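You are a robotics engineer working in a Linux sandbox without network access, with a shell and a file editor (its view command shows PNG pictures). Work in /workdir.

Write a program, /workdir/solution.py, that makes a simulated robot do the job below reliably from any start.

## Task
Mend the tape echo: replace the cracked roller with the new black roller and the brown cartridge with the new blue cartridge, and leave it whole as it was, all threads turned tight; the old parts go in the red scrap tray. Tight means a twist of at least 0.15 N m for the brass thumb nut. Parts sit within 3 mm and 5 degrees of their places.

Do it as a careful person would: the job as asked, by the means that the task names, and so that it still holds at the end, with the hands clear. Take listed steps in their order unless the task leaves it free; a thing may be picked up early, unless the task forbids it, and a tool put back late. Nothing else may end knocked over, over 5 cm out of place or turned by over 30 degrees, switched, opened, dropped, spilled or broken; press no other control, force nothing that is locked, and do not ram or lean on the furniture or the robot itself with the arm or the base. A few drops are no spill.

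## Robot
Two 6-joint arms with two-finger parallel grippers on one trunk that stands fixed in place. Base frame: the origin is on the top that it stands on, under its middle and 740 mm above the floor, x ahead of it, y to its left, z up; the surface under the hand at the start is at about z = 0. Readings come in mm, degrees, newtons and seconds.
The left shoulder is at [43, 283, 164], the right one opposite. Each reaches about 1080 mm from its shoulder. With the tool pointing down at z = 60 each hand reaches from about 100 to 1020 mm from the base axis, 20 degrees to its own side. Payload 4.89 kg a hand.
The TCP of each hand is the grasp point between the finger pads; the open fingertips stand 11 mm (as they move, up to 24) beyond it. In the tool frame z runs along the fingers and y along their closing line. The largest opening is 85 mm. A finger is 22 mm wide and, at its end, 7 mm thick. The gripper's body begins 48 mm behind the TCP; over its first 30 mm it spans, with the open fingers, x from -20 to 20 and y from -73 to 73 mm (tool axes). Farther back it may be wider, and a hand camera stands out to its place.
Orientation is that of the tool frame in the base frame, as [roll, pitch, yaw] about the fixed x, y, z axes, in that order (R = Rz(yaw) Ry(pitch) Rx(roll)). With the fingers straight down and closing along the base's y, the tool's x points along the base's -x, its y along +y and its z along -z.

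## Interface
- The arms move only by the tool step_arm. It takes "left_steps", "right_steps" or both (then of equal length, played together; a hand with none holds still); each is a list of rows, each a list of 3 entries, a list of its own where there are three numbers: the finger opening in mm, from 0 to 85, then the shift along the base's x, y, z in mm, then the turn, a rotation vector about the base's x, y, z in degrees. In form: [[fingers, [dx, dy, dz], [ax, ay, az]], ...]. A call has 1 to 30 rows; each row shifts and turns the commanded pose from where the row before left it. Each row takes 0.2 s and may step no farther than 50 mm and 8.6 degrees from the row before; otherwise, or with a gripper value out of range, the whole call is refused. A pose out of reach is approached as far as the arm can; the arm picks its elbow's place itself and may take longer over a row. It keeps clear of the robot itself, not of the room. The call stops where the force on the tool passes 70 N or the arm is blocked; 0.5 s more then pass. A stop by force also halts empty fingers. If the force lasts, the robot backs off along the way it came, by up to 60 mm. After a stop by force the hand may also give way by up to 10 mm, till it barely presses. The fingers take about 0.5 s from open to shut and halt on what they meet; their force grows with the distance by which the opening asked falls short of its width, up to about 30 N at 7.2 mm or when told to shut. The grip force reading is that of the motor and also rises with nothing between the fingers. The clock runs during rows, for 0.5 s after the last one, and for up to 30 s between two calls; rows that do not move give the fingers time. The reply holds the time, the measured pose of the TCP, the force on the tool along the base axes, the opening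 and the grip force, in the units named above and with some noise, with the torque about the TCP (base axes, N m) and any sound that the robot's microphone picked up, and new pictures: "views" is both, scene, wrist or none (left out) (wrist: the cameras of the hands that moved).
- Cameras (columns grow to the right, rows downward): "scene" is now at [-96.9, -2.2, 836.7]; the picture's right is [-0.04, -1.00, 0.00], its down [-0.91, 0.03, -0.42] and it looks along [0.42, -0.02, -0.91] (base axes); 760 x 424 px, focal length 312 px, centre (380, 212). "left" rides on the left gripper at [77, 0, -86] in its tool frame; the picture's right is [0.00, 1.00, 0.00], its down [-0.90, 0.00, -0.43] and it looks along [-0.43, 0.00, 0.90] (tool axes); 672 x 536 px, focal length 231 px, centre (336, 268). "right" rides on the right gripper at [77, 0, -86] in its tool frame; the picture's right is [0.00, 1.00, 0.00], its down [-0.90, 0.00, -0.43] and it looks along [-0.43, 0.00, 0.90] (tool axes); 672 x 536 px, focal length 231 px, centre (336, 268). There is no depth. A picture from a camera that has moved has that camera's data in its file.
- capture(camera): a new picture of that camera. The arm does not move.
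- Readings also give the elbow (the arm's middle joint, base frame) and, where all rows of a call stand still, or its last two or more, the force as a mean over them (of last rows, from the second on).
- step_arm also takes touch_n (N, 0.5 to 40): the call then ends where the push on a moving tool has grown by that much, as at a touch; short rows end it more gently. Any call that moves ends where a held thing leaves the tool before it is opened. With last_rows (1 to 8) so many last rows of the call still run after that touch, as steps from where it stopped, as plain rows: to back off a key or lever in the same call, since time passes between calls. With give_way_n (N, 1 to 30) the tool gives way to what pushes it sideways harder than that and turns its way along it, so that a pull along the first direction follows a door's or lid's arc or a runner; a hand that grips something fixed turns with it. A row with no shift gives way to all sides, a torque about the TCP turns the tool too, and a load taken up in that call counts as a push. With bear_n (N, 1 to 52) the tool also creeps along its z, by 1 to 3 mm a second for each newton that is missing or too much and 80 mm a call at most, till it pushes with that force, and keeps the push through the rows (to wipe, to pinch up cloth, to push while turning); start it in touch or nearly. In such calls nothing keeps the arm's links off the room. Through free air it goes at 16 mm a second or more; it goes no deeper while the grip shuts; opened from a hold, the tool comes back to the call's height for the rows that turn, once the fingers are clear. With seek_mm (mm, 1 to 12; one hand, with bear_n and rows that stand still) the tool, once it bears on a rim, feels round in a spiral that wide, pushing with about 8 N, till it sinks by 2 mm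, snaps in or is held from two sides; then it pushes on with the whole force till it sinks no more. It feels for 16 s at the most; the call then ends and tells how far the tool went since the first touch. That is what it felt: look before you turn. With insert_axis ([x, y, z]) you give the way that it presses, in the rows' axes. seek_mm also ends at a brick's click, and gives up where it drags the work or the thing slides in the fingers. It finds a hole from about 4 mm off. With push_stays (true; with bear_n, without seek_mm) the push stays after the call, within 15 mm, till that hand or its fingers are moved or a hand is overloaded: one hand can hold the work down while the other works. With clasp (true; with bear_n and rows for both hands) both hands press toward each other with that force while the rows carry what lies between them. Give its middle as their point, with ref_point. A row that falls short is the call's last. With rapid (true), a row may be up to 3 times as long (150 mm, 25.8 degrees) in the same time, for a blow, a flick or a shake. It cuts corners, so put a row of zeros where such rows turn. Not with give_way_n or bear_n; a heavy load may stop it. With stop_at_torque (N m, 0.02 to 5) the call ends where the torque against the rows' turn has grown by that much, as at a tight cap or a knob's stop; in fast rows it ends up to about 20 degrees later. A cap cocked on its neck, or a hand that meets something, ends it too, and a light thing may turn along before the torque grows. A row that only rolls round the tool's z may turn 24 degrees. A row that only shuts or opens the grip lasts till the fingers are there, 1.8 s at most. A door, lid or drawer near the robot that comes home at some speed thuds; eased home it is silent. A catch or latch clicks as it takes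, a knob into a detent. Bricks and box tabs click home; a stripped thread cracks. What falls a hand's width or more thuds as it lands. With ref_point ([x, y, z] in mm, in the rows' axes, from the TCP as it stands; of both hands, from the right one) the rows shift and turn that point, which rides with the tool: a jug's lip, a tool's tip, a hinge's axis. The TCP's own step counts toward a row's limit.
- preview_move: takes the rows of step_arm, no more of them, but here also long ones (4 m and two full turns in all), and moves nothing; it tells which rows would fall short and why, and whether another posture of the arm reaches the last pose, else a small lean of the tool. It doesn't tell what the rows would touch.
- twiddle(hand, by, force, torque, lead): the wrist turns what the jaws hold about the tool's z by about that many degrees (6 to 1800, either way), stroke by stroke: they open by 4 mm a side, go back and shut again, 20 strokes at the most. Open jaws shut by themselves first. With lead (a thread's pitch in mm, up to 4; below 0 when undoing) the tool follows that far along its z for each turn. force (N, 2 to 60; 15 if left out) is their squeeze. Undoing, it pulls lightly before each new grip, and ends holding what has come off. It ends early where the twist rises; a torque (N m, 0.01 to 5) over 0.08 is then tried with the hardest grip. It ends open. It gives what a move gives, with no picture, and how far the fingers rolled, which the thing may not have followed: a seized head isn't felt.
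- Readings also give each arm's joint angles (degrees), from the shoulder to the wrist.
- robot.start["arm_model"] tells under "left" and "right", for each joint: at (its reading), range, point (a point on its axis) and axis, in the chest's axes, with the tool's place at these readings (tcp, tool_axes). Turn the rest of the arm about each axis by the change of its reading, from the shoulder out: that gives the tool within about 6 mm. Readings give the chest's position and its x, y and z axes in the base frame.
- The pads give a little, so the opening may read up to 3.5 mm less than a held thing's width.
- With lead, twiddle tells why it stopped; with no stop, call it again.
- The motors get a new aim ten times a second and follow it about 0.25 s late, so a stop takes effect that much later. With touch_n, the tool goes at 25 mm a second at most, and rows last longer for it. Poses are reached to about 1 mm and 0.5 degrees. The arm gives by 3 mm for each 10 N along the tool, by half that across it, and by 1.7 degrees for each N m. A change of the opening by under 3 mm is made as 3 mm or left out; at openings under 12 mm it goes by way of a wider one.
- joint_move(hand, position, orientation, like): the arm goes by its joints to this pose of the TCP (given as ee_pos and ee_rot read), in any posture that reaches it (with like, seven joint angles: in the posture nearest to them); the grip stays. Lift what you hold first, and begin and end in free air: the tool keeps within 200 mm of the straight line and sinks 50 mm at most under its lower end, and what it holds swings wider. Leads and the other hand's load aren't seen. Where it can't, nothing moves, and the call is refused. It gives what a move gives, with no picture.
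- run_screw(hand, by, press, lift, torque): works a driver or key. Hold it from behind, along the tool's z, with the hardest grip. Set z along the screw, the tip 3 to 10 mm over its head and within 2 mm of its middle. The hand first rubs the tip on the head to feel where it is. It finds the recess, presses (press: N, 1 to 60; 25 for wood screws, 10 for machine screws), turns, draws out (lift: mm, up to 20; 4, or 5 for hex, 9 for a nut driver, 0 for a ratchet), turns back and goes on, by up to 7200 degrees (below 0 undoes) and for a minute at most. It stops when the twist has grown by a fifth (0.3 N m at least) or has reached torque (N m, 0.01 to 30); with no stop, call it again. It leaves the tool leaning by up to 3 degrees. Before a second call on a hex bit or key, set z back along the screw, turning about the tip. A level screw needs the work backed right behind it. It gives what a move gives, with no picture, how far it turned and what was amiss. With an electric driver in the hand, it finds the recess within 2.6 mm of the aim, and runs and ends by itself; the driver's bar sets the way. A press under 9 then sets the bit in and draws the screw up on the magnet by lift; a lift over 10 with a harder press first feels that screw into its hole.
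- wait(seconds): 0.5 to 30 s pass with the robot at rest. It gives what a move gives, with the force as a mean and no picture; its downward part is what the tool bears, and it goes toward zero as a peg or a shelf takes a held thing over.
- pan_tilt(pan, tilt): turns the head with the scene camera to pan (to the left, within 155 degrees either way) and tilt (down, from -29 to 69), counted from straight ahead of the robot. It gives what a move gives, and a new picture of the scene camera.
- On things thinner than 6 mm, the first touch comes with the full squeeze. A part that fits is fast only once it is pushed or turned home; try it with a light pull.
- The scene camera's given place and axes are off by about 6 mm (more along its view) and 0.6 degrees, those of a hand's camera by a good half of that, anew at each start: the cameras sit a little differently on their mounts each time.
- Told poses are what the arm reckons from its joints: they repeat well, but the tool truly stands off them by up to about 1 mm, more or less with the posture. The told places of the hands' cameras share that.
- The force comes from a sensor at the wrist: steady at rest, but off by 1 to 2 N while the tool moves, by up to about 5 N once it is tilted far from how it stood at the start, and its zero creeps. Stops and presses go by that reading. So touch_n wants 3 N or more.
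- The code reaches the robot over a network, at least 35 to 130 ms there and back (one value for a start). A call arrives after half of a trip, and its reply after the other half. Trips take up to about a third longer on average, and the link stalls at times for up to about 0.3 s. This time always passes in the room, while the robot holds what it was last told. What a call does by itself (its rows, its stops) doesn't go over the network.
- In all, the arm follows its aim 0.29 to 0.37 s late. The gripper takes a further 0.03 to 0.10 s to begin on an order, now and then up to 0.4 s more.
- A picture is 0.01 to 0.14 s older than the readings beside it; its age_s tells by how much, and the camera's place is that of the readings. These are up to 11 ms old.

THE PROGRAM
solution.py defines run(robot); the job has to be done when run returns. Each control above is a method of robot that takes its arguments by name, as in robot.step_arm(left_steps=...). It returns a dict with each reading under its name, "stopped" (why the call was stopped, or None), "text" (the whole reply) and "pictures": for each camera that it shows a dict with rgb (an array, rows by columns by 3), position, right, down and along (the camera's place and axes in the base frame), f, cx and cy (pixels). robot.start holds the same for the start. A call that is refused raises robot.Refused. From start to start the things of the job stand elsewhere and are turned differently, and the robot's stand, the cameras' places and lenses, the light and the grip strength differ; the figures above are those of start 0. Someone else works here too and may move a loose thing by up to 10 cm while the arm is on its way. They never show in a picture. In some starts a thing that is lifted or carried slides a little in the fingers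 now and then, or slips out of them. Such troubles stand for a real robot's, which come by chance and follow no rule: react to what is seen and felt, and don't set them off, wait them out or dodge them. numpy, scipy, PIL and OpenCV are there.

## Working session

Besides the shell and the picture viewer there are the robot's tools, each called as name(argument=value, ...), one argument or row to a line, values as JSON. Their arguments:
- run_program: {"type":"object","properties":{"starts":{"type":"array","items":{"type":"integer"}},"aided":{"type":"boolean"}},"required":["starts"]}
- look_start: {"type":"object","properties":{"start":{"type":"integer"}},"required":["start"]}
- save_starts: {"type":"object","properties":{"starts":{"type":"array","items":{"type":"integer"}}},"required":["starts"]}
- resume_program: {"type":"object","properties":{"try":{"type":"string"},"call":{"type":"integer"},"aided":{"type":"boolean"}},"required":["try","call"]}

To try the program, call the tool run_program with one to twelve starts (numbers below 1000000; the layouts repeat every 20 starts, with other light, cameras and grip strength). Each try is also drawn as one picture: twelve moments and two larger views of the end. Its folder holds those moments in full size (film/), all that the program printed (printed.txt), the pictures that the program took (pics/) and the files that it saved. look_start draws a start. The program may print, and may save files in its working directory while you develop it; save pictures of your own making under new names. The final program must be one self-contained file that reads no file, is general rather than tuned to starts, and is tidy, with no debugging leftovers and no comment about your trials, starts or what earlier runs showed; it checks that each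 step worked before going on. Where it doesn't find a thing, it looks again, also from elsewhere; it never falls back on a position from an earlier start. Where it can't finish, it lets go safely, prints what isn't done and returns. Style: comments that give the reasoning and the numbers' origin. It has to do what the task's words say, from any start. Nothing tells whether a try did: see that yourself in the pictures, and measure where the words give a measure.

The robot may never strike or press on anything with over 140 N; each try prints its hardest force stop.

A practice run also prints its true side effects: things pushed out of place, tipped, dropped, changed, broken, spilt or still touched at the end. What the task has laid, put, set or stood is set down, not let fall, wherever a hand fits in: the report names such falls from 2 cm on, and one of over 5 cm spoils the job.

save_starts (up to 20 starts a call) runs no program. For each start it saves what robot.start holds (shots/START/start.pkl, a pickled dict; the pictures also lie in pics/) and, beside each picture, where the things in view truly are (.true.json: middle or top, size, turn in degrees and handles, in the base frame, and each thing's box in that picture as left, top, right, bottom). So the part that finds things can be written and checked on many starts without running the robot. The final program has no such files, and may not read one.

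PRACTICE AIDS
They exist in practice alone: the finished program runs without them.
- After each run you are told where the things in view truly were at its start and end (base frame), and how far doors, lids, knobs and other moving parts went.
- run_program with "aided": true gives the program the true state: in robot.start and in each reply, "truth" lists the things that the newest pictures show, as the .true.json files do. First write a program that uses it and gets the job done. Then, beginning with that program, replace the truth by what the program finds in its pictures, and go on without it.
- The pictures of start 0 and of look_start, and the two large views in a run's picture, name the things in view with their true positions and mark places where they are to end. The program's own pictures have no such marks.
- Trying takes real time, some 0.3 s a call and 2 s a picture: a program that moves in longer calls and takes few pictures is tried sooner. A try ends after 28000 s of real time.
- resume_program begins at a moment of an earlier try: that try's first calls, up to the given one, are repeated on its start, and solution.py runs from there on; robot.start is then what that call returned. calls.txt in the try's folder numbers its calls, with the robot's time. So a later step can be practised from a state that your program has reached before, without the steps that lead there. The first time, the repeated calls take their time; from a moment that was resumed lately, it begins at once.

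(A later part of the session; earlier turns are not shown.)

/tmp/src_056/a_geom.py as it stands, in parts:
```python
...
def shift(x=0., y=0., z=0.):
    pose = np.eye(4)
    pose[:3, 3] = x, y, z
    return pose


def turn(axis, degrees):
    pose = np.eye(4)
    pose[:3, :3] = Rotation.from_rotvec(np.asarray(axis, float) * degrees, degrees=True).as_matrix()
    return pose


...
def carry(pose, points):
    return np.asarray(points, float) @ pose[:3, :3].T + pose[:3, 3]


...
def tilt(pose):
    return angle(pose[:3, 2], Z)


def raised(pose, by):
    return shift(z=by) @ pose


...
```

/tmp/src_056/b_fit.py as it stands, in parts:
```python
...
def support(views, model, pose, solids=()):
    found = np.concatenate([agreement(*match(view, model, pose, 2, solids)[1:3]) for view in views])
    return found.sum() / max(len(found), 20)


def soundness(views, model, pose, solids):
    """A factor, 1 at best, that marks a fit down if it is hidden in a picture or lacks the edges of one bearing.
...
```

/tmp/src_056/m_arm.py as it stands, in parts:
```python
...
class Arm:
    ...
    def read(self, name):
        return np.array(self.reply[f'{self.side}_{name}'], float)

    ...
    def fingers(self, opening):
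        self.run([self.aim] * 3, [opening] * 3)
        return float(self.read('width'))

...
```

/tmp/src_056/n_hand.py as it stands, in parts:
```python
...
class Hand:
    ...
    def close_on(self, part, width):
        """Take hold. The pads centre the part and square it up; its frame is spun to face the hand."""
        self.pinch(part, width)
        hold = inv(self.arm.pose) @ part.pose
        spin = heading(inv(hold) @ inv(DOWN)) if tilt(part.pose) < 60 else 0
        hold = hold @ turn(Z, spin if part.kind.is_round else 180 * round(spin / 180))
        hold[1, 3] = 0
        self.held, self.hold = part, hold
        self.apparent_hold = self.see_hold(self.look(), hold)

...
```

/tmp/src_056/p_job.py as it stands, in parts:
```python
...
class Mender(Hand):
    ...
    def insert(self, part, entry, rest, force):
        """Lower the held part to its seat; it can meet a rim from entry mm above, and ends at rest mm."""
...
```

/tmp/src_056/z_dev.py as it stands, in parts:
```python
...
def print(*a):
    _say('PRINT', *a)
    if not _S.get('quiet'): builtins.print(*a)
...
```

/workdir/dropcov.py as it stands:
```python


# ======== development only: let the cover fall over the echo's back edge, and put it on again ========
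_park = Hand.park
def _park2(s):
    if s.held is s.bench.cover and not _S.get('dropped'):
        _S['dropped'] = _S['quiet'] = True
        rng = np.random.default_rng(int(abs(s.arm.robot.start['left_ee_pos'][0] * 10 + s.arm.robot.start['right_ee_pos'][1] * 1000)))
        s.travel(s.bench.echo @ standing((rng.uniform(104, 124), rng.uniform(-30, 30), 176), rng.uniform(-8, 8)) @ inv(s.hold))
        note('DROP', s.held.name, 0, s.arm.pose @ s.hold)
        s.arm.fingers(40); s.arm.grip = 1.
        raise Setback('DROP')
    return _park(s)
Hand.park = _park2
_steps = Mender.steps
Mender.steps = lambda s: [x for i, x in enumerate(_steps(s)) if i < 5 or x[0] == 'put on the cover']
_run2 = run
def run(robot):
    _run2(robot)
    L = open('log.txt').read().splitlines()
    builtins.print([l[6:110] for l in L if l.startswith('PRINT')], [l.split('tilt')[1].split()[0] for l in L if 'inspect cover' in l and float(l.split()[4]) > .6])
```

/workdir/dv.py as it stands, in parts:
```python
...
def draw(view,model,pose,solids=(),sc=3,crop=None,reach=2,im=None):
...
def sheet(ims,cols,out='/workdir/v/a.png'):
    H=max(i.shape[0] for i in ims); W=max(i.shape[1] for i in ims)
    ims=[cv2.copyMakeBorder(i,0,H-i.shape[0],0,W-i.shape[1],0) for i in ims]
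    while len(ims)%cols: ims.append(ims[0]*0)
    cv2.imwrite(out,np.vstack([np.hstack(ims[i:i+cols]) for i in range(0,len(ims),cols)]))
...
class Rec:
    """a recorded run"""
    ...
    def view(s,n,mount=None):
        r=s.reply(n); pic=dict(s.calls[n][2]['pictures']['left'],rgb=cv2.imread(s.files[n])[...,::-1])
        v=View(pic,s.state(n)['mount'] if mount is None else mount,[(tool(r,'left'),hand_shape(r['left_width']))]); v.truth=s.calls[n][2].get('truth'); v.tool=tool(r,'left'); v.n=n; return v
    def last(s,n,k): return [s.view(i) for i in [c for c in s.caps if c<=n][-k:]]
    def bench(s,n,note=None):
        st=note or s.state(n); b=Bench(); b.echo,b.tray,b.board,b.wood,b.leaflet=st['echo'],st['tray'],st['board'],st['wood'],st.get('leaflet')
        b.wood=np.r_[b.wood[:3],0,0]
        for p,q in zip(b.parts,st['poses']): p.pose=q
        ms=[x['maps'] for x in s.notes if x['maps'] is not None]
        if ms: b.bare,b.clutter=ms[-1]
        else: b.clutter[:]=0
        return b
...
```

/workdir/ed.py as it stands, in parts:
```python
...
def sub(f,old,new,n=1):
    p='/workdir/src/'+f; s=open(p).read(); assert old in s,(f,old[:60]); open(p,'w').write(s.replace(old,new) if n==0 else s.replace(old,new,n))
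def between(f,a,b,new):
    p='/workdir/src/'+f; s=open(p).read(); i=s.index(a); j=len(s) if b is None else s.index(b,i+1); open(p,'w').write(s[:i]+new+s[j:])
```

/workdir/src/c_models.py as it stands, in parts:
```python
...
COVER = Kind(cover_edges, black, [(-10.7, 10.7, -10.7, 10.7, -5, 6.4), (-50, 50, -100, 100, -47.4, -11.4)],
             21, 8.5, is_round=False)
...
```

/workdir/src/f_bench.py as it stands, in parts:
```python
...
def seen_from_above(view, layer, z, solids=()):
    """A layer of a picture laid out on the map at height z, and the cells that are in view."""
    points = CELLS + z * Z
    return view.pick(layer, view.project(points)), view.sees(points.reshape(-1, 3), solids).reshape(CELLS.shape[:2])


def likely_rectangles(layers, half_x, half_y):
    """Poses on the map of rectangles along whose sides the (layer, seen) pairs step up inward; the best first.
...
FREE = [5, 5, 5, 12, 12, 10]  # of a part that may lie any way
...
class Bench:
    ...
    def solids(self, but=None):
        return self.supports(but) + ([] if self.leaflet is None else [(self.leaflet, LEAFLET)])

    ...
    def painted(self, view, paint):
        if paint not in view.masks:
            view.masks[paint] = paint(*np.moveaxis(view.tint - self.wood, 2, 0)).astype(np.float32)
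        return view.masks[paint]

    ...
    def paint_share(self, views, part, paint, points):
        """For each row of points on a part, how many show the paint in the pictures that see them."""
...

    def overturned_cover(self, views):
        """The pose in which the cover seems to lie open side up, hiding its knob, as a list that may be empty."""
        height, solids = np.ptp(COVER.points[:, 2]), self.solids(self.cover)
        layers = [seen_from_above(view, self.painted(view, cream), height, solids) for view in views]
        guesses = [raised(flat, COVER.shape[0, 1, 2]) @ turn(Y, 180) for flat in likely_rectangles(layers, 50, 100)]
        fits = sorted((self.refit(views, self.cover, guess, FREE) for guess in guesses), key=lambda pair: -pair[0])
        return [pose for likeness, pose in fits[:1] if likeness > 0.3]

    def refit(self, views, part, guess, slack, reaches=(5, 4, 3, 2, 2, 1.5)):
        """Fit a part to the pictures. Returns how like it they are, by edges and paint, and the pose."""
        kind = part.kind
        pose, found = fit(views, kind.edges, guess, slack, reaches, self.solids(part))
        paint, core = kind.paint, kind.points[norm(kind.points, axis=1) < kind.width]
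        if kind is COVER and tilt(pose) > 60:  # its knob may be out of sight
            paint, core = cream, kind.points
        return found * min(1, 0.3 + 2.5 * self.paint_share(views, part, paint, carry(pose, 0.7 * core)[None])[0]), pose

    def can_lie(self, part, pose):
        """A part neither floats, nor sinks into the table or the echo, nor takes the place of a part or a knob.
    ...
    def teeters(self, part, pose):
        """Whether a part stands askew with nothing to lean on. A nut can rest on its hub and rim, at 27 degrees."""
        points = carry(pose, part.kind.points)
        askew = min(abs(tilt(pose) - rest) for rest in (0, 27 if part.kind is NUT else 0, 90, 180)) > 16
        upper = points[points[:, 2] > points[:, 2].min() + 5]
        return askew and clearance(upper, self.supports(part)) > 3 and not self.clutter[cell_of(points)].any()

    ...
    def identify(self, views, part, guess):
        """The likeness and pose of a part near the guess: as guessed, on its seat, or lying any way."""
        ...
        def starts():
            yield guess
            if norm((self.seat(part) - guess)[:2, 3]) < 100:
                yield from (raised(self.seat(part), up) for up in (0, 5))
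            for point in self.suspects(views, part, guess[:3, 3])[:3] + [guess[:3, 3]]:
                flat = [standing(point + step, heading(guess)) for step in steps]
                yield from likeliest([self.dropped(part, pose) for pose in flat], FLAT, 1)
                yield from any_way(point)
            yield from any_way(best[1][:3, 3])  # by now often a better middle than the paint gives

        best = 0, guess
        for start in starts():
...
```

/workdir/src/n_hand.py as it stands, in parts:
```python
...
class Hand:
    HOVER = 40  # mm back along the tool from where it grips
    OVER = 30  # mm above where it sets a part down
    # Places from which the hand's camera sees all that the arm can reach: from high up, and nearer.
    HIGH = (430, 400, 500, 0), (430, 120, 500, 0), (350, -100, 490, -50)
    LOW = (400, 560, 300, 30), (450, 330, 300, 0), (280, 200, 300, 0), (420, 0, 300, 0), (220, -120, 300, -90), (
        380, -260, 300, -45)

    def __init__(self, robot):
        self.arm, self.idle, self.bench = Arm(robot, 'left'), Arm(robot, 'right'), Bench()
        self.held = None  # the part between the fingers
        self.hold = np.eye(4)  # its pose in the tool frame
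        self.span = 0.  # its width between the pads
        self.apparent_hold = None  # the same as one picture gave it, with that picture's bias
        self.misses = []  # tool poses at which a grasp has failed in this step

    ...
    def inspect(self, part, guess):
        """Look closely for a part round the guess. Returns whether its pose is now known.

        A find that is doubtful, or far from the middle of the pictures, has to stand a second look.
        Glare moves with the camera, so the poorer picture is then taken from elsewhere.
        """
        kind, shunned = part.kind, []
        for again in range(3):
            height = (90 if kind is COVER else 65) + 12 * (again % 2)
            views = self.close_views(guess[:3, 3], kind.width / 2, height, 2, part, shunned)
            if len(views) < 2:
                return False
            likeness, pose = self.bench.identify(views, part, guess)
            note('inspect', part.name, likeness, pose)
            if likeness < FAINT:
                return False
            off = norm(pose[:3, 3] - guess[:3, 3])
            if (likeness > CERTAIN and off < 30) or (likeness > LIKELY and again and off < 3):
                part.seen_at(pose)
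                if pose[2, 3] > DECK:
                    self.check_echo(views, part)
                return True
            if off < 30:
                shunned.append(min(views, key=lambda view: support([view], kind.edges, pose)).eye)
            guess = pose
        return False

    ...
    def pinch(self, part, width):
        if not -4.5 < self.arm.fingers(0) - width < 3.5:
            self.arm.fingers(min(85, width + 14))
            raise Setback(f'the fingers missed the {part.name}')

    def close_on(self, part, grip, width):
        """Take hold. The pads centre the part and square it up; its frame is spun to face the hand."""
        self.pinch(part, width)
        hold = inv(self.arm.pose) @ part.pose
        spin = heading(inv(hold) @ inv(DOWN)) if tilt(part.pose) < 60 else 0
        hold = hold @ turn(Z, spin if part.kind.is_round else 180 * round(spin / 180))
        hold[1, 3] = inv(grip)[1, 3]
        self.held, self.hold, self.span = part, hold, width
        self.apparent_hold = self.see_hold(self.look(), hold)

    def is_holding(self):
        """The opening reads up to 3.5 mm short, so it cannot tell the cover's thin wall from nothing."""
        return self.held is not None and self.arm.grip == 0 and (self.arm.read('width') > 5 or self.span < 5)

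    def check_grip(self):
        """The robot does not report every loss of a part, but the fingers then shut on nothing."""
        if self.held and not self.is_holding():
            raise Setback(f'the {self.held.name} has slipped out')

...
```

```bash
cd /workdir; for s in 62306 63001; do echo == $s; sed -n '/DROP cover/,$p' runs/058_start$s/log.txt | grep -E "^  \*|PRINT|touch_n|heard|preview" | cut -c1-190 | head -70; done
```

```text
== 62306
  * 185 DROP cover 0.00 [ 296.8 -119.5  175.6] tilt 0.2 yaw -8.7 | err [ 84.8 -39.5  48.2] t0 y-97.0
PRINT Trying again: DROP.
  * 195 inspect cover 0.12 [218.  -49.8 112.5] tilt 61.1 yaw -3.1 | err [-160.6  112.    74.7] t176 y-85.0
  * 210 inspect cover 0.89 [ 379.5 -146.     7.3] tilt 176.3 yaw -175.5 | err [-0.  -0.8 -0.3] t176 y-85.0
  * 215 confirm cover 0.70 [ 377.8 -146.1    7.3] tilt 176.2 yaw -175.4 | err [-1.8 -0.8 -0.3] t176 y-85.0
217 t461 step 9 touch_n=6 [369.7, -242.4, 65.8] [-174.8, 43.2, -171.7] F [0.7, 0.0, 1.1] w 17.0 
  * 218 confirm cover 0.83 [ 379.2 -145.8    7.3] tilt 176.2 yaw -175.5 | err [-0.4 -0.5 -0.4] t176 y-85.0
  * 220 hold cover 0.91 [ 379.  -146.5    7.1] tilt 175.9 yaw -175.8 | err [-0.4 -1.2 -0.6] t176 y-85.0 [ 0.21 -0.29  0.23  0.19  0.28  0.35]
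221 t465 step 4 touch_n=25.0 [369.7, -242.3, 81.2] [-174.9, 43.2, -171.7] F [1.0, -0.2, -0.5] w 3.3 
228 t487 step 6 touch_n=4 [490.7, 367.5, 69.7] [179.7, -45.0, -89.7] F [-0.7, 0.8, 1.7] w 3.0 stopped in row 6 (left hand): the force on the tool changed by as much as was asked; the c
  * 236 inspect cover 0.89 [392.4 314.1  50. ] tilt 90.0 yaw -51.6 | err [ 0.3 -0.5  0. ] t90 y0.0
  * 241 confirm cover 0.88 [392.5 314.1  49.6] tilt 90.0 yaw -7.6 | err [ 0.5 -0.5 -0.4] t90 y0.0
243 t538 step 9 touch_n=6 [392.3, 299.8, 66.8] [179.8, 44.7, -90.1] F [1.2, 1.1, -1.5] w 35.5 
  * 244 confirm cover 0.90 [392.2 314.1  49.6] tilt 90.0 yaw -4.3 | err [ 0.2 -0.5 -0.4] t90 y0.0
  * 246 hold cover 0.88 [391.5 314.3  49.6] tilt 90.0 yaw -9.4 | err [-0.5 -0.3 -0.4] t90 y0.0 [-0.03  0.63 -0.23 -0.12 -0.02 -0.05]
247 t541 step 4 touch_n=25.0 [391.9, 300.1, 81.5] [-180.0, 45.0, -90.0] F [1.7, 1.7, -3.2] w 21.5 
253 t551 step 6 touch_n=4 [406.6, 405.1, 62.0] [179.9, -45.3, -149.7] F [0.5, 1.8, -0.2] w 21.5 stopped in row 6 (left hand): the force on the tool changed by as much as was asked; the c
  * 261 inspect cover 0.95 [391.6 396.3  47.4] tilt 0.0 yaw 30.5 | err [-0.4 -0.7  0. ] t0 y-60.0
  * 266 confirm cover 0.94 [391.8 396.5  47.4] tilt 0.0 yaw 30.4 | err [-0.2 -0.5 -0. ] t0 y-60.0
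268 t568 step 9 touch_n=6 [391.8, 396.3, 63.4] [179.9, -0.2, -149.5] F [0.6, -0.1, 0.4] w 35.5 
  * 269 confirm cover 0.85 [391.9 396.5  47.3] tilt 0.0 yaw 30.4 | err [-0.1 -0.4 -0.1] t0 y-60.0
  * 271 hold cover 0.93 [392.  396.5  46.9] tilt 0.1 yaw 30.5 | err [-0.  -0.5 -0.5] t0 y-59.0 [ 0.06  0.02 -0.43  0.01 -0.08  0.06]
272 t572 step 4 touch_n=20 [391.4, 396.5, 78.1] [179.9, -0.2, -149.5] F [0.4, 0.2, -1.1] w 21.8 
278 t578 step 6 touch_n=4 [392.2, 395.8, 63.3] [180.0, -0.2, -150.0] F [0.8, 0.4, 0.3] w 21.8 stopped in row 6 (left hand): the force on the tool changed by as much as was asked; the c
  * 286 inspect cover 0.95 [392.2 395.6  47.4] tilt 0.0 yaw 30.0 | err [-0.8 -0.4  0. ] t0 y-60.0
  * 286 done take off the cover  
  * 292 inspect cover 0.95 [392.2 395.7  47.4] tilt 0.0 yaw 30.0 | err [-0.8 -0.3  0. ] t0 y-60.0
  * 297 confirm cover 0.95 [392.1 395.5  47.4] tilt 0.0 yaw 30.0 | err [-0.9 -0.5 -0. ] t0 y-60.0
299 t600 step 9 touch_n=6 [391.7, 395.3, 63.9] [179.9, -0.1, -150.1] F [0.6, 0.1, 0.6] w 35.5 
  * 300 confirm cover 0.88 [392.2 395.6  47.3] tilt 0.0 yaw 30.0 | err [-0.8 -0.4 -0.1] t0 y-60.0
  * 302 hold cover 0.92 [392.3 395.4  47.1] tilt 0.2 yaw 30.0 | err [-0.7 -0.6 -0.3] t0 y-60.0 [-0.05 -0.23 -0.27  0.   -0.13 -0.  ]
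303 t603 step 4 touch_n=20 [391.5, 395.3, 78.2] [179.9, -0.2, -150.1] F [-0.1, 0.0, -1.5] w 21.8 
  * 307 hold cover 0.92 [211.3 -80.4 156. ] tilt 0.2 yaw -6.9 | err [-0.7 -0.3 -0.4] t0 y-97.0 [ 0.24 -0.64 -0.3   0.01  0.03 -0.  ]
  * 307 echo echo 0.94 [183.8 -76.4  -0.2] tilt 0.0 yaw -6.9 | err [-0.2 -0.4 -0.2] t0 y-97.0 [-0.06  0.02 -0.   -0.   -0.    0.01]
309 t616 step 7 touch_n=4 [210.6, -79.9, 143.6] [179.8, -0.1, 173.0] F [0.7, 0.1, 1.0] w 21.8 stopped in row 7 (left hand): the force on the tool changed by as much as was asked; the c
  * 309 insert cover -0.19 [211.3 -79.9 127. ] tilt 0.1 yaw -6.9 | err [ -0.7   0.1 -29.4] t0 y-97.0
  * 317 inspect cover 0.92 [211.1 -80.7 126.9] tilt 0.0 yaw -6.9 | err [-0.9 -0.7 -0.5] t0 y-97.0
  * 317 echo echo 0.95 [183.7 -76.3  -0.2] tilt 0.0 yaw -6.8 | err [-0.3 -0.3 -0.2] t0 y-97.0 [-0.13  0.05 -0.   -0.   -0.    0.02]
  * 317 seated cover 0.00 [211.1 -80.7 126.9] tilt 0.0 yaw -6.9 | err [-0.9 -0.7 -0.5] t0 y-97.0 [ 1.16 -0.36  0.09]
  * 317 done put on the cover  
PRINT The tape echo is mended, and the old parts are in the tray.
== 63001
  * 183 DROP cover 0.00 [384.3 -60.8 175.8] tilt 0.4 yaw -8.8 | err [89.3  8.  48.4] t0 y-102.0
PRINT Trying again: DROP.
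  * 193 inspect cover 0.10 [390.  -27.6  75.4] tilt 61.0 yaw -14.1 | err [-61.8  30.   34.5] t153 y-94.0
  * 208 inspect cover 0.26 [441.9 -58.1  16.8] tilt 149.7 yaw 178.7 | err [-2.3 -1.2  3.5] t153 y-94.0
  * 214 inspect cover 0.10 [259.4 -78.2 119.5] tilt 54.0 yaw -148.6 | err [-166.   -35.3   76.5] t153 y-94.0
  * 220 inspect cover 0.09 [371.8  -9.8 177. ] tilt 54.8 yaw 163.9 | err [-66.7  31.2 134.3] t153 y-94.0
  * 226 inspect cover 0.08 [303.1 183.9  87.5] tilt 26.0 yaw 179.6 | err [-131.4  232.    38.2] t153 y-94.0
  * 232 inspect cover 0.09 [281.6 104.2 105.8] tilt 40.2 yaw 175.5 | err [-151.5  148.1   59.3] t153 y-94.0
  * 238 inspect cover 0.11 [ 204.1 -137.8   90.9] tilt 20.5 yaw -165.3 | err [-223.1  -78.6   40.8] t153 y-94.0
  * 244 inspect cover 0.13 [401.5  60.  110.6] tilt 55.6 yaw -14.0 | err [-28.8 133.4  68.1] t153 y-94.0
  * 250 inspect cover 0.10 [361.9 -73.8 111.5] tilt 56.1 yaw 80.0 | err [-88.9 -14.4  69.1] t153 y-94.0
  * 274 inspect cover 0.12 [ 443.9 -404.6   67.5] tilt 32.7 yaw -94.2 | err [  10.9 -336.6   19.3] t153 y-94.0
  * 281 inspect cover 0.10 [ 202.1 -134.3   88.5] tilt 18.9 yaw 138.6 | err [-225.6  -75.2   38.2] t153 y-94.0
  * 287 inspect cover 0.10 [313.4 258.7 112. ] tilt 46.5 yaw 21.7 | err [-128.4  328.2   67. ] t153 y-94.0
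  * 293 inspect cover 0.20 [298.7 233.5  60.5] tilt 6.9 yaw -3.7 | err [-134.1  288.3    9.2] t153 y-94.0
  * 299 inspect cover 0.14 [218.5 -89.1  95.9] tilt 57.9 yaw -59.1 | err [-227.3  -19.5   54.1] t153 y-94.0
  * 305 inspect cover 0.10 [297.7 212.4  61.1] tilt 0.0 yaw 175.8 | err [-136.3  269.4    9.7] t153 y-94.0
  * 311 inspect cover 0.67 [442.8 -57.2  12.9] tilt 153.1 yaw 176.2 | err [-0.5  0.3  0.1] t153 y-94.0
  * 317 inspect cover 0.74 [442.3 -57.4  12.6] tilt 153.1 yaw 176.3 | err [-0.9  0.2 -0.2] t153 y-94.0
  * 322 confirm cover 0.66 [442.1 -58.1  12.4] tilt 153.0 yaw 176.3 | err [-1.2 -0.5 -0.4] t153 y-94.0
324 t1030 step 8 touch_n=6 [423.5, -155.3, 68.1] [179.8, -9.0, 176.3] F [0.5, 0.5, 0.4] w 17.3 
  * 325 confirm cover 0.56 [442.1 -57.8  12.4] tilt 153.0 yaw 176.3 | err [-1.1 -0.2 -0.4] t153 y-94.0
  * 327 hold cover 0.66 [442.2 -58.3  11.6] tilt 153.2 yaw 176.2 | err [-1.  -0.8 -1.2] t153 y-94.0 [ 0.32 -0.51  0.82 -0.22  0.16  0.07]
328 t1034 step 4 touch_n=25.0 [423.3, -155.4, 83.1] [179.9, -9.0, 176.3] F [0.6, -0.1, -1.2] w 2.9 
334 t1045 step 6 touch_n=4 [380.0, 214.2, 63.9] [179.3, 54.2, -165.5] F [1.2, 1.6, 0.9] w 2.9 stopped in row 6 (left hand): the force on the tool changed by as much as was asked; the c
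  * 342 inspect cover 0.65 [408.4 323.8  50.6] tilt 89.8 yaw 62.8 | err [-0.3 -0.4  0.6] t90 y-75.0
  * 348 inspect cover 0.75 [408.5 323.5  50.2] tilt 90.0 yaw 90.1 | err [-0.2 -0.7  0.2] t90 y-75.0
  * 353 confirm cover 0.88 [408.5 323.4  49.6] tilt 90.0 yaw 64.2 | err [-0.3 -0.7 -0.4] t90 y-75.0
355 t1129 step 8 touch_n=6 [422.5, 327.7, 66.9] [179.4, -45.1, -164.7] F [-0.3, 1.8, 0.6] w 35.3 
  * 356 confirm cover 0.86 [408.4 323.4  49.3] tilt 89.9 yaw 8.3 | err [-0.3 -0.8 -0.7] t90 y-75.0
  * 358 hold cover 0.87 [408.2 323.6  49.3] tilt 89.9 yaw 18.8 | err [-0.5 -0.6 -0.7] t90 y-75.0 [-0.03 -0.42 -0.09 -0.03 -0.02  0.02]
359 t1133 step 4 touch_n=25.0 [422.0, 327.6, 81.7] [-179.9, -45.2, -165.2] F [-0.3, 1.8, -1.7] w 21.6 
365 t1144 step 6 touch_n=4 [404.0, 424.6, 61.8] [-179.9, 44.3, 135.5] F [0.5, 1.3, 0.3] w 21.6 stopped in row 6 (left hand): the force on the tool changed by as much as was asked; the c
  * 373 inspect cover 0.96 [415.5 412.6  47.4] tilt 0.0 yaw -44.8 | err [-0.5 -0.4  0. ] t0 y-135.0
  * 378 confirm cover 0.90 [415.2 412.7  47.4] tilt 0.0 yaw -44.8 | err [-0.8 -0.3 -0. ] t0 y-135.0
380 t1161 step 9 touch_n=6 [415.2, 413.1, 63.6] [179.8, 0.0, 135.0] F [0.3, -0.2, 0.3] w 35.6 
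  * 381 confirm cover 0.74 [415.  412.6  47.3] tilt 0.0 yaw -44.8 | err [-1.  -0.4 -0.1] t0 y-135.0
  * 383 hold cover 0.88 [415.1 412.3  46.6] tilt 0.1 yaw -44.8 | err [-0.9 -0.7 -0.8] t0 y-135.0 [ 0.29 -0.67 -0.67 -0.01  0.11  0.01]
384 t1164 step 4 touch_n=20 [415.1, 413.0, 78.1] [179.8, 0.0, 135.0] F [0.3, -0.2, -1.2] w 22.0 
390 t1171 step 6 touch_n=4 [415.7, 412.7, 63.4] [179.7, 0.0, 149.9] F [0.3, 0.2, 0.4] w 22.0 stopped in row 6 (left hand): the force on the tool changed by as much as was asked; the c
  * 398 inspect cover 0.93 [415.7 412.5  47.4] tilt 0.0 yaw -29.9 | err [-0.3 -0.5  0. ] t0 y-120.0
  * 398 done take off the cover  
  * 404 inspect cover 0.92 [415.9 412.3  47.4] tilt 0.0 yaw -30.0 | err [-0.1 -0.6  0. ] t0 y-120.0
  * 409 confirm cover 0.89 [415.6 412.4  47.4] tilt 0.0 yaw -29.8 | err [-0.4 -0.6 -0. ] t0 y-120.0
411 t1194 step 9 touch_n=6 [415.7, 412.3, 63.3] [-179.8, -0.1, 150.4] F [0.9, -0.4, 0.7] w 35.3 
  * 412 confirm cover 0.74 [415.6 412.4  47.3] tilt 0.0 yaw -29.9 | err [-0.4 -0.6 -0.1] t0 y-120.0
  * 414 hold cover 0.90 [415.5 411.8  46.6] tilt 0.1 yaw -29.9 | err [-0.5 -0.2 -0.8] t0 y-120.0 [ 0.25 -0.48 -0.7   0.01  0.11 -0.03]
415 t1197 step 4 touch_n=20 [415.4, 412.3, 78.5] [-179.8, -0.1, 150.4] F [0.6, -0.1, -1.4] w 22.0 
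  * 419 hold cover 0.90 [294.7 -69.  155.3] tilt 0.1 yaw -12.4 | err [-0.3  0.  -1.1] t0 y-102.0 [ 0.31 -0.69 -0.55 -0.04  0.09 -0.05]
  * 419 echo echo 0.94 [267.3 -62.7  -0.5] tilt 0.0 yaw -12.3 | err [-0.7 -0.7 -0.5] t0 y-102.0 [ 0.03 -0.26 -0.   -0.   -0.    0.  ]
421 t1210 step 7 touch_n=4 [294.7, -69.4, 143.3] [-179.9, -0.1, 168.0] F [0.2, -0.4, 1.0] w 22.0 stopped in row 7 (left hand): the force on the tool changed by as much as was asked; the c
  * 421 insert cover 0.30 [294.5 -69.4 127.2] tilt 0.0 yaw -12.3 | err [ -0.5  -0.4 -29.2] t0 y-102.0
  * 429 inspect cover 0.92 [294.7 -69.6 126.8] tilt 0.0 yaw -12.3 | err [-0.3 -0.6 -0.6] t0 y-102.0
  * 429 echo echo 0.92 [267.1 -62.3  -0.5] tilt 0.0 yaw -12.3 | err [-0.9 -0.3 -0.5] t0 y-102.0 [-0.18  0.32  0.   -0.    0.    0.03]
  * 429 seated cover 0.00 [294.7 -69.6 126.8] tilt 0.0 yaw -12.3 | err [-0.3 -0.6 -0.6] t0 y-102.0 [ 1.26 -0.12  0.04]
  * 429 done put on the cover  
PRINT The tape echo is mended, and the old parts are in the tray.
```

View /workdir/runs/058_start62408/film.png

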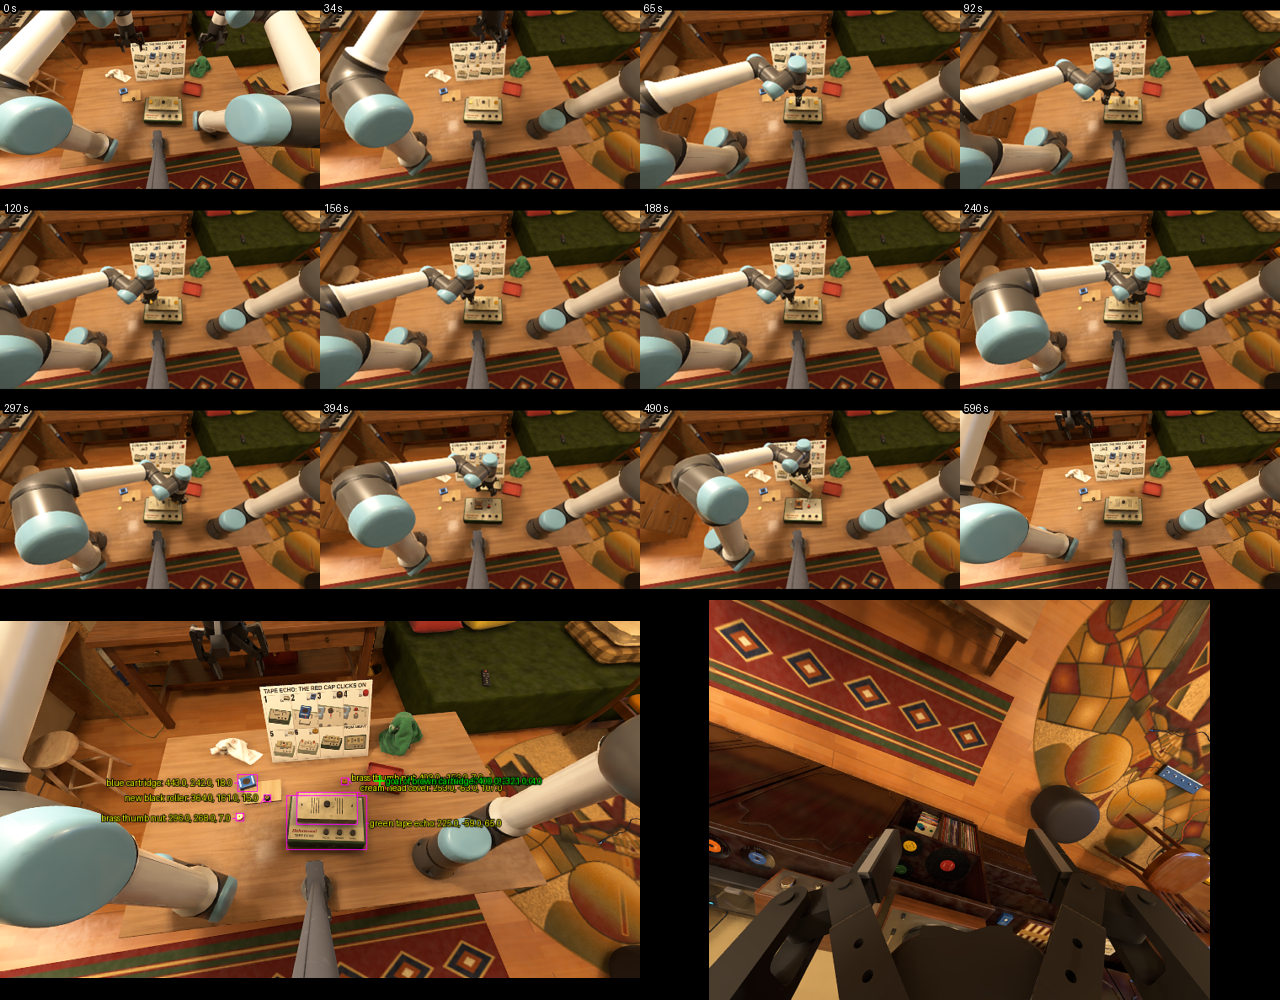

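```bash
cd /workdir; grep -h "touch_n=40" runs/05[2-4]_*/log.txt | sed 's/.* w /w /' | cut -c1-7 | sort | uniq -c; cat > /tmp/h1.py <<'E'
import sys; sys.path.insert(0,'/workdir')
from dv import *
R=Rec('058_start63001'); ims=[]
T=[x for x in R.notes if x['tag']=='inspect' and x['n']==317][0]['pose']
for n in (208,311,342):
    x=[x for x in R.notes if x['tag']=='inspect' and x['n']==n][0]; b=R.bench(n,x); V=R.last(n,2); p=b.cover; S=b.solids(p)
    for P in (x['pose'],T)[:1+(n<300)]:
        l,Q=b.refit(V,p,P,FREE); print(n,'refit %.2f'%l,Q[:3,3],tilt(Q),'sup %.2f'%support(V,COVER.edges,Q,S),'lie',b.can_lie(p,Q),'sound %.2f'%soundness(V,COVER.edges,Q,S),'paint',b.paint_share(V,p,cream,carry(Q,.7*COVER.points)[None]),'teet',b.teeters(p,Q))
    ims+=[draw(v,COVER.edges,x['pose'],S,sc=2,crop=520) for v in V]
sheet(ims,3)
E
python3 /tmp/h1.py
```

```text
     16 w 0.0 s
      4 w 15.5 
      4 w 15.6 
      2 w 15.7 
      3 w 15.8 
     10 w 15.9 
      9 w 16.0 
      7 w 16.1 
208 refit 0.59 [441.54 -57.3   12.83] 152.75284974256348 sup 0.59 lie True sound 0.92 paint [0.76] teet False
208 refit 0.76 [442.32 -57.56  11.57] 153.12683725175305 sup 0.76 lie True sound 1.00 paint [0.74] teet False
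311 refit 0.70 [442.82 -57.39  11.54] 152.97535006671836 sup 0.70 lie True sound 1.00 paint [0.71] teet False
342 refit 0.65 [408.43 323.8   49.18] 89.77367970777851 sup 0.65 lie True sound 1.00 paint [1.] teet False
```

View /workdir/v/a.png

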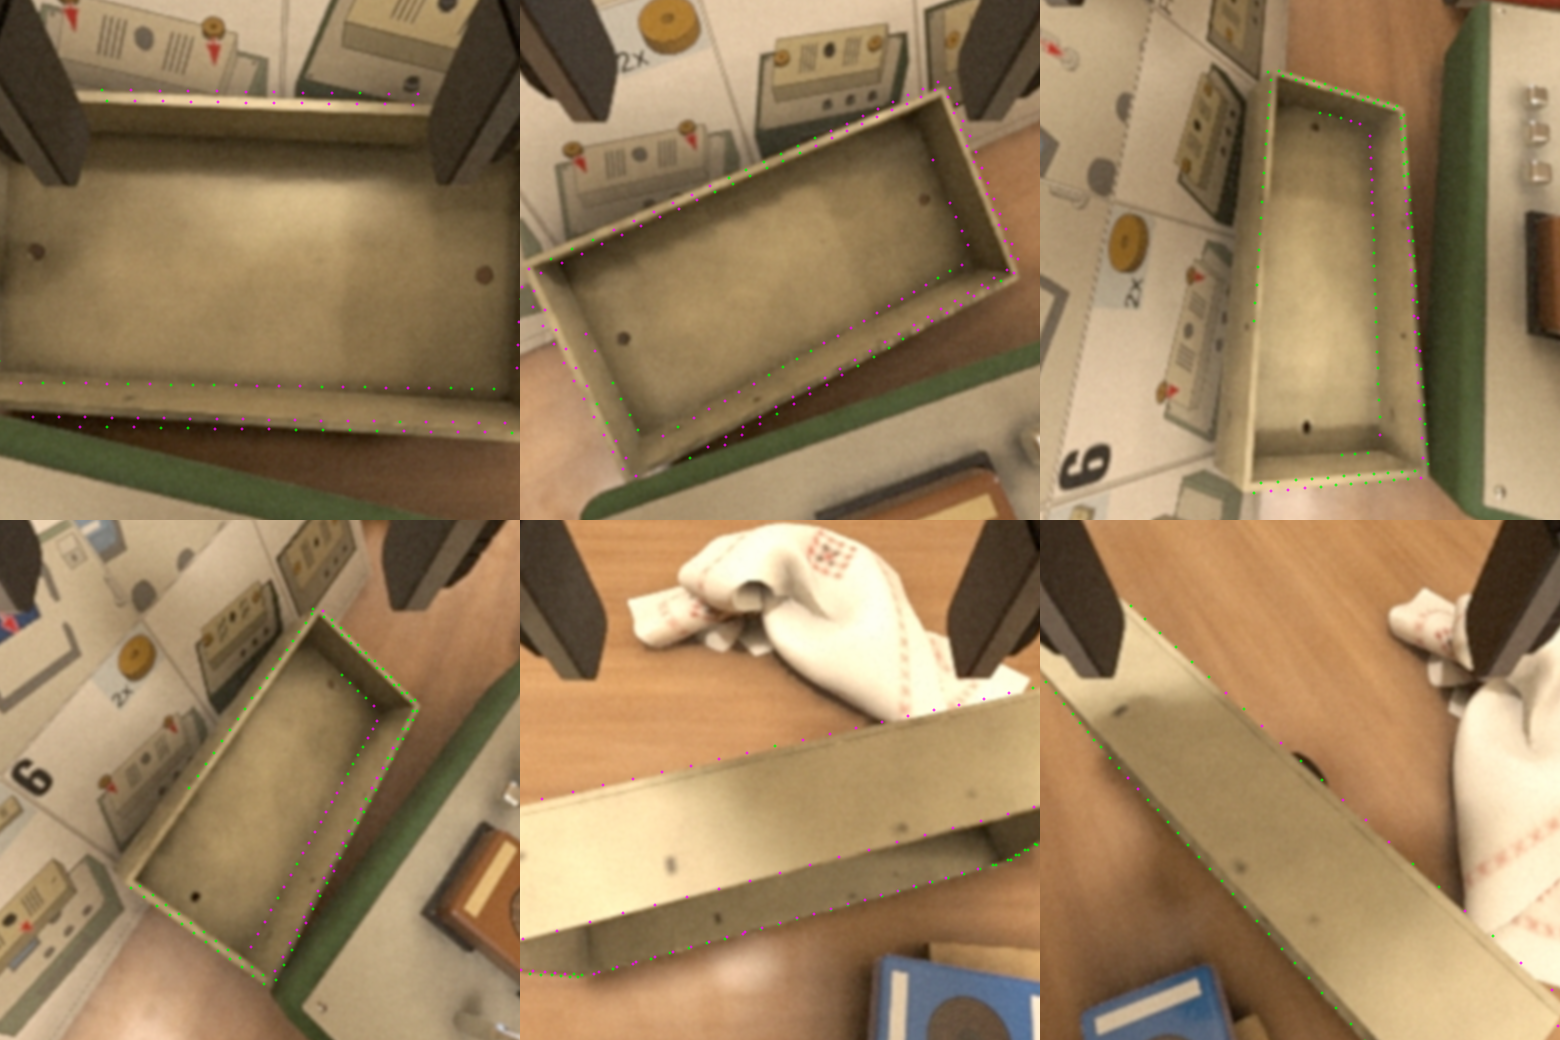

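```bash
cd /workdir; cat > /tmp/e.py <<'E'
import sys; sys.path.insert(0,'/workdir')
from ed import *
between('f_bench.py','    def overturned_cover(','    def refit(self, views','''    def overturned_cover(self, views):
        """The pose in which the cover seems to lie open side up, as a list that may be empty.

        It then hides the knob by which it is spotted otherwise. It balances on that knob or leans
        over onto a long edge, by 26 degrees; either way the middle of its rim is about as high.
        """
        height, solids = np.ptp(COVER.points[:, 2]), self.solids(self.cover)
        layers = [seen_from_above(view, self.painted(view, cream), height, solids) for view in views]
        guesses = [raised(rim, height) @ turn(Y, 180 + lean) @ shift(z=COVER.foot)
                   for rim in likely_rectangles(layers, 50, 100)[:6] for lean in (0, 26, -26)]
        fits = sorted((self.refit(views, self.cover, guess, FREE) for guess in guesses), key=lambda pair: -pair[0])
        return [pose for likeness, pose in fits[:1] if likeness > 0.3]

''')
sub('f_bench.py','''  # by now often a better middle than the paint gives
''','''  # by now often a better middle than the paint gives
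            yield best[1]  # a fit from far off may have ended short
''')
sub('n_hand.py','''            height = (90 if kind is COVER else 65) + 12 * (again % 2)
''','''            height = (65 if kind is not COVER else 90 if tilt(guess) < 60 else 140) + 12 * (again % 2)
''')
sub('n_hand.py','''        self.span = 0.  # its width between the pads
''','')
sub('n_hand.py','self.held, self.hold, self.span = part, hold, width','self.held, self.hold = part, hold')
between('n_hand.py','    def is_holding(self):','    def check_grip(','''    def is_holding(self):
        return self.held is not None and self.arm.grip == 0 and self.arm.read('width') > self.SHUT

''')
sub('n_hand.py',"if not -4.5 < self.arm.fingers(0) - width < 3.5:","if not max(width - 4.5, self.SHUT) < self.arm.fingers(0) < width + 3.5:")
sub('n_hand.py','''    OVER = 30  # mm above where it sets a part down
''','''    OVER = 30  # mm above where it sets a part down
    SHUT = 1.5  # mm; below this opening the fingers are empty, as it is half the thinnest thing that they take
''')
E
python3 /tmp/e.py; cat > /tmp/h2.py <<'E'
import sys; sys.path.insert(0,'/workdir')
from dv import *
import time
for run,n in (('058_start63001',193),('058_start62306',195),('054_start62408',489)):
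    R=Rec(run); b=R.bench(n); caps=[k for k in R.caps if k>n]; V=[R.view(k) for k in caps[:3]]; t=time.time(); G=b.overturned_cover(V)
    print(run,[(g[:3,3].round(),round(tilt(g)),round(b.refit(V,b.cover,g,FREE)[0],2)) for g in G],'%.0fs'%(time.time()-t))
    if n==193: l,P=b.identify(R.last(208,2),b.cover,G[0]); print(l,P[:3,3],tilt(P))
E
python3 /tmp/h2.py; ./build.sh dropcov.py
```

```text
058_start63001 [(array([443., -58.,   9.]), 155, np.float64(0.61))] 4s
0.7611347639104304 [442.35 -57.55  12.73] 153.11008456473502
058_start62306 [(array([ 379., -146.,    6.]), 176, np.float64(0.86))] 4s
054_start62408 [(array([482., -40.,   6.]), 179, np.float64(0.74))] 4s
2225 solution.py
```

run_program(
  starts=[63103,63209,63314,63417],
  aided=true,
)

```text
start 63103: the program ran to its end; ended at 662 s after 311 calls; force stops 0; side effects: none; picture: runs/059_start63103/film.png
truly, at the start (base frame, mm): green tape echo middle [286.0, 31.0, 65.0], turned -93.0 degrees; new black roller middle [402.0, 259.0, 15.0], turned 96.0 degrees; blue cartridge middle [322.0, 325.0, 18.0], turned -105.0 degrees; cream head cover middle [314.0, 30.0, 107.0], turned -93.0 degrees; brass thumb nut middle [318.0, 115.0, 122.0], turned -93.0 degrees; brass thumb nut middle [310.0, -55.0, 122.0], turned -93.0 degrees; scrap tray top [323.0, -228.0, 4.0], turned -117.0 degrees; green t-shirt middle [566.0, -347.0, 34.0], its own corners (two of the hem, then the upper outer ends) [[497.0, -347.0, 2.0], [554.0, -347.0, 1.0], [594.0, -441.0, 1.0], [507.0, -265.0, 5.0]], the middle of its top edge [657.0, -353.0, 2.0], 21% lying open; tape echo leaflet middle [585.0, 51.0, 133.0], turned -90.0 degrees; red scrap tray middle [323.0, -228.0, 13.0], turned -117.0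 degrees; napkin middle [582.0, 412.0, 18.0], its own corners [[606.0, 521.0, 1.0], [562.0, 439.0, 2.0], [546.0, 280.0, 1.0], [634.0, 389.0, 1.0]], 26% lying open; spares board middle [351.0, 285.0, 4.0], turned -86.0 degrees
truly, at the end (base frame, mm): green tape echo middle [286.0, 31.0, 65.0], turned -93.0 degrees; new black roller middle [402.0, 259.0, 15.0], turned 96.0 degrees; blue cartridge middle [322.0, 325.0, 18.0], turned -105.0 degrees; cream head cover middle [314.0, 30.0, 107.0], turned -93.0 degrees; brass thumb nut middle [448.0, 301.0, 7.0], turned -23.0 degrees; brass thumb nut middle [208.0, -189.0, 7.0], turned -53.0 degrees; scrap tray top [323.0, -228.0, 4.0], turned -117.0 degrees
['Trying again: DROP.', 'The tape echo is mended, and the old parts are in the tray.'] ['0.0', '156.8', '156.8', '89.6', '90.1', '0.0', '0.0']

start 63209: the program ran to its end; ended at 963 s after 417 calls; force stops 0; side effects: none; picture: runs/059_start63209/film.png
truly, at the start (base frame, mm): green tape echo middle [242.0, -60.0, 65.0], turned -88.0 degrees; new black roller middle [408.0, 124.0, 15.0], turned -78.0 degrees; blue cartridge middle [393.0, 232.0, 18.0], turned 169.0 degrees; cream head cover middle [270.0, -59.0, 107.0], turned -88.0 degrees; brass thumb nut middle [267.0, 26.0, 122.0], turned -88.0 degrees; brass thumb nut middle [273.0, -144.0, 122.0], turned -88.0 degrees; scrap tray top [380.0, -319.0, 4.0], turned -105.0 degrees; green t-shirt middle [616.0, -447.0, 34.0], its own corners (two of the hem, then the upper outer ends) [[547.0, -447.0, 2.0], [604.0, -447.0, 1.0], [645.0, -541.0, 1.0], [557.0, -365.0, 5.0]], the middle of its top edge [707.0, -452.0, 2.0], 21% lying open; red scrap tray middle [380.0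, -319.0, 13.0], turned -105.0 degrees; tape echo leaflet middle [633.0, -78.0, 133.0], turned -91.0 degrees; spares board middle [370.0, 178.0, 4.0], turned -96.0 degrees
truly, at the end (base frame, mm): green tape echo middle [242.0, -60.0, 65.0], turned -88.0 degrees; new black roller middle [408.0, 124.0, 15.0], turned -78.0 degrees; blue cartridge middle [393.0, 232.0, 18.0], turned 169.0 degrees; cream head cover middle [270.0, -59.0, 107.0], turned -88.0 degrees; brass thumb nut middle [249.0, 188.0, 7.0], turned -24.0 degrees; brass thumb nut middle [437.0, -101.0, 7.0], turned 53.0 degrees; scrap tray top [380.0, -319.0, 4.0], turned -105.0 degrees
Trying again: stopped in row 8 (left hand): the held thing left the tool; the commanded pose is now the measured one.
['Trying again: stopped in row 8 (left hand): the held thing left the tool; the commanded pose is now the ', 'Trying again: DROP.', 'Trying again: the cover has moved.', 'Trying again: out of reach.', 'The tape echo is mended, and the old parts are in the tray.'] ['0.0', '0.0', '180.0', '89.5', '89.8', '89.9', '89.9', '89.9', '175.8', '176.3', '89.8', '0.0', '0.0']

start 63314: the program ran to its end; ended at 927 s after 310 calls; force stops 0; side effects: none; picture: runs/059_start63314/film.png
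truly, at the start (base frame, mm): green tape echo middle [249.0, -13.0, 65.0], turned -95.0 degrees; new black roller middle [250.0, 185.0, 15.0], turned -90.0 degrees; blue cartridge middle [202.0, 284.0, 18.0], turned 34.0 degrees; cream head cover middle [277.0, -15.0, 107.0], turned -95.0 degrees; brass thumb nut middle [285.0, 69.0, 122.0], turned -95.0 degrees; brass thumb nut middle [269.0, -100.0, 122.0], turned -95.0 degrees; scrap tray top [254.0, -271.0, 4.0], turned -92.0 degrees; tape echo leaflet middle [480.0, -20.0, 133.0], turned -90.0 degrees; green t-shirt middle [466.0, -397.0, 34.0], its own corners (two of the hem, then the upper outer ends) [[397.0, -397.0, 2.0], [454.0, -397.0, 1.0], [494.0, -491.0, 1.0], [407.0, -315.0, 5.0]], the middle of its top edge [557.0, -403.0, 2.0], 21% lying open; red scrap tray middle [254.0, -271.0, 13.0], turned -92.0 degrees; napkin middle [482.0, 362.0, 18.0], its own corners [[506.0, 471.0, 1.0], [462.0, 389.0, 2.0], [446.0, 230.0, 1.0], [534.0, 339.0, 1.0]], 26% lying open; spares board middle [250.0, 230.0, 4.0], turned -90.0 degrees
truly, at the end (base frame, mm): green tape echo middle [249.0, -13.0, 65.0], turned -95.0 degrees; new black roller middle [250.0, 185.0, 15.0], turned -90.0 degrees; blue cartridge middle [202.0, 284.0, 18.0], turned 34.0 degrees; cream head cover middle [368.0, -7.0, 50.0], turned -95.0 degrees; red roller cap middle [257.0, -51.0, 102.0], turned -95.0 degrees; brass thumb nut middle [343.0, 221.0, 7.0], turned -6.0 degrees; brass thumb nut middle [351.0, 284.0, 7.0], turned -4.0 degrees; cracked roller middle [257.0, -51.0, 90.0], turned -95.0 degrees; brown cartridge middle [280.0, 16.0, 90.0], turned -95.0 degrees; scrap tray top [254.0, -271.0, 4.0], turned -92.0 degrees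; tape echo leaflet middle [484.0, -21.0, 133.0], turned -90.0 degrees
['Trying again: DROP.', 'Stopped: the cover is not to be seen. Not done: take off the cover; put on the cover.'] ['0.0']

start 63417: the program ran to its end; ended at 857 s after 301 calls; force stops 0; side effects: none; picture: runs/059_start63417/film.png
truly, at the start (base frame, mm): green tape echo middle [233.0, 85.0, 65.0], turned -84.0 degrees; new black roller middle [301.0, 282.0, 13.0], turned -121.0 degrees; blue cartridge middle [262.0, 357.0, 18.0], turned -102.0 degrees; cream head cover middle [261.0, 88.0, 107.0], turned -84.0 degrees; brass thumb nut middle [252.0, 173.0, 122.0], turned -84.0 degrees; brass thumb nut middle [269.0, 4.0, 122.0], turned -84.0 degrees; scrap tray top [264.0, -176.0, 4.0], turned -118.0 degrees; napkin middle [482.0, 462.0, 18.0], its own corners [[506.0, 571.0, 1.0], [462.0, 489.0, 2.0], [446.0, 330.0, 1.0], [534.0, 439.0, 1.0]], 26% lying open; tape echo leaflet middle [482.0, 68.0, 133.0], turned -90.0 degrees; spares board middle [244.0, 328.0, 4.0], turned -87.0 degrees; green t-shirt middle [466.0, -297.0, 34.0], its own corners (two of the hem, then the upper outer ends) [[397.0, -297.0, 2.0], [454.0, -297.0, 1.0], [494.0, -391.0, 1.0], [407.0, -215.0, 5.0]], the middle of its top edge [557.0, -303.0, 2.0], 21% lying open; red scrap tray middle [264.0, -176.0, 13.0], turned -118.0 degrees
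truly, at the end (base frame, mm): green tape echo middle [233.0, 85.0, 65.0], turned -84.0 degrees; new black roller middle [301.0, 282.0, 13.0], turned -121.0 degrees; blue cartridge middle [262.0, 357.0, 18.0], turned -102.0 degrees; cream head cover middle [376.0, 101.0, 42.0], turned -84.0 degrees; brass thumb nut middle [344.0, 332.0, 7.0], turned -23.0 degrees; brass thumb nut middle [342.0, 428.0, 7.0], turned -23.0 degrees; cracked roller middle [248.0, 49.0, 90.0], turned -84.0 degrees; brown cartridge middle [258.0, 120.0, 90.0], turned -84.0 degrees; scrap tray top [264.0, -176.0, 4.0], turned -118.0 degrees; tape echo leaflet middle [485.0, 68.0, 133.0], turned -90.0 degrees
['Trying again: DROP.', 'Stopped: the cover is not to be seen. Not done: take off the cover; put on the cover.'] ['0.0']
```

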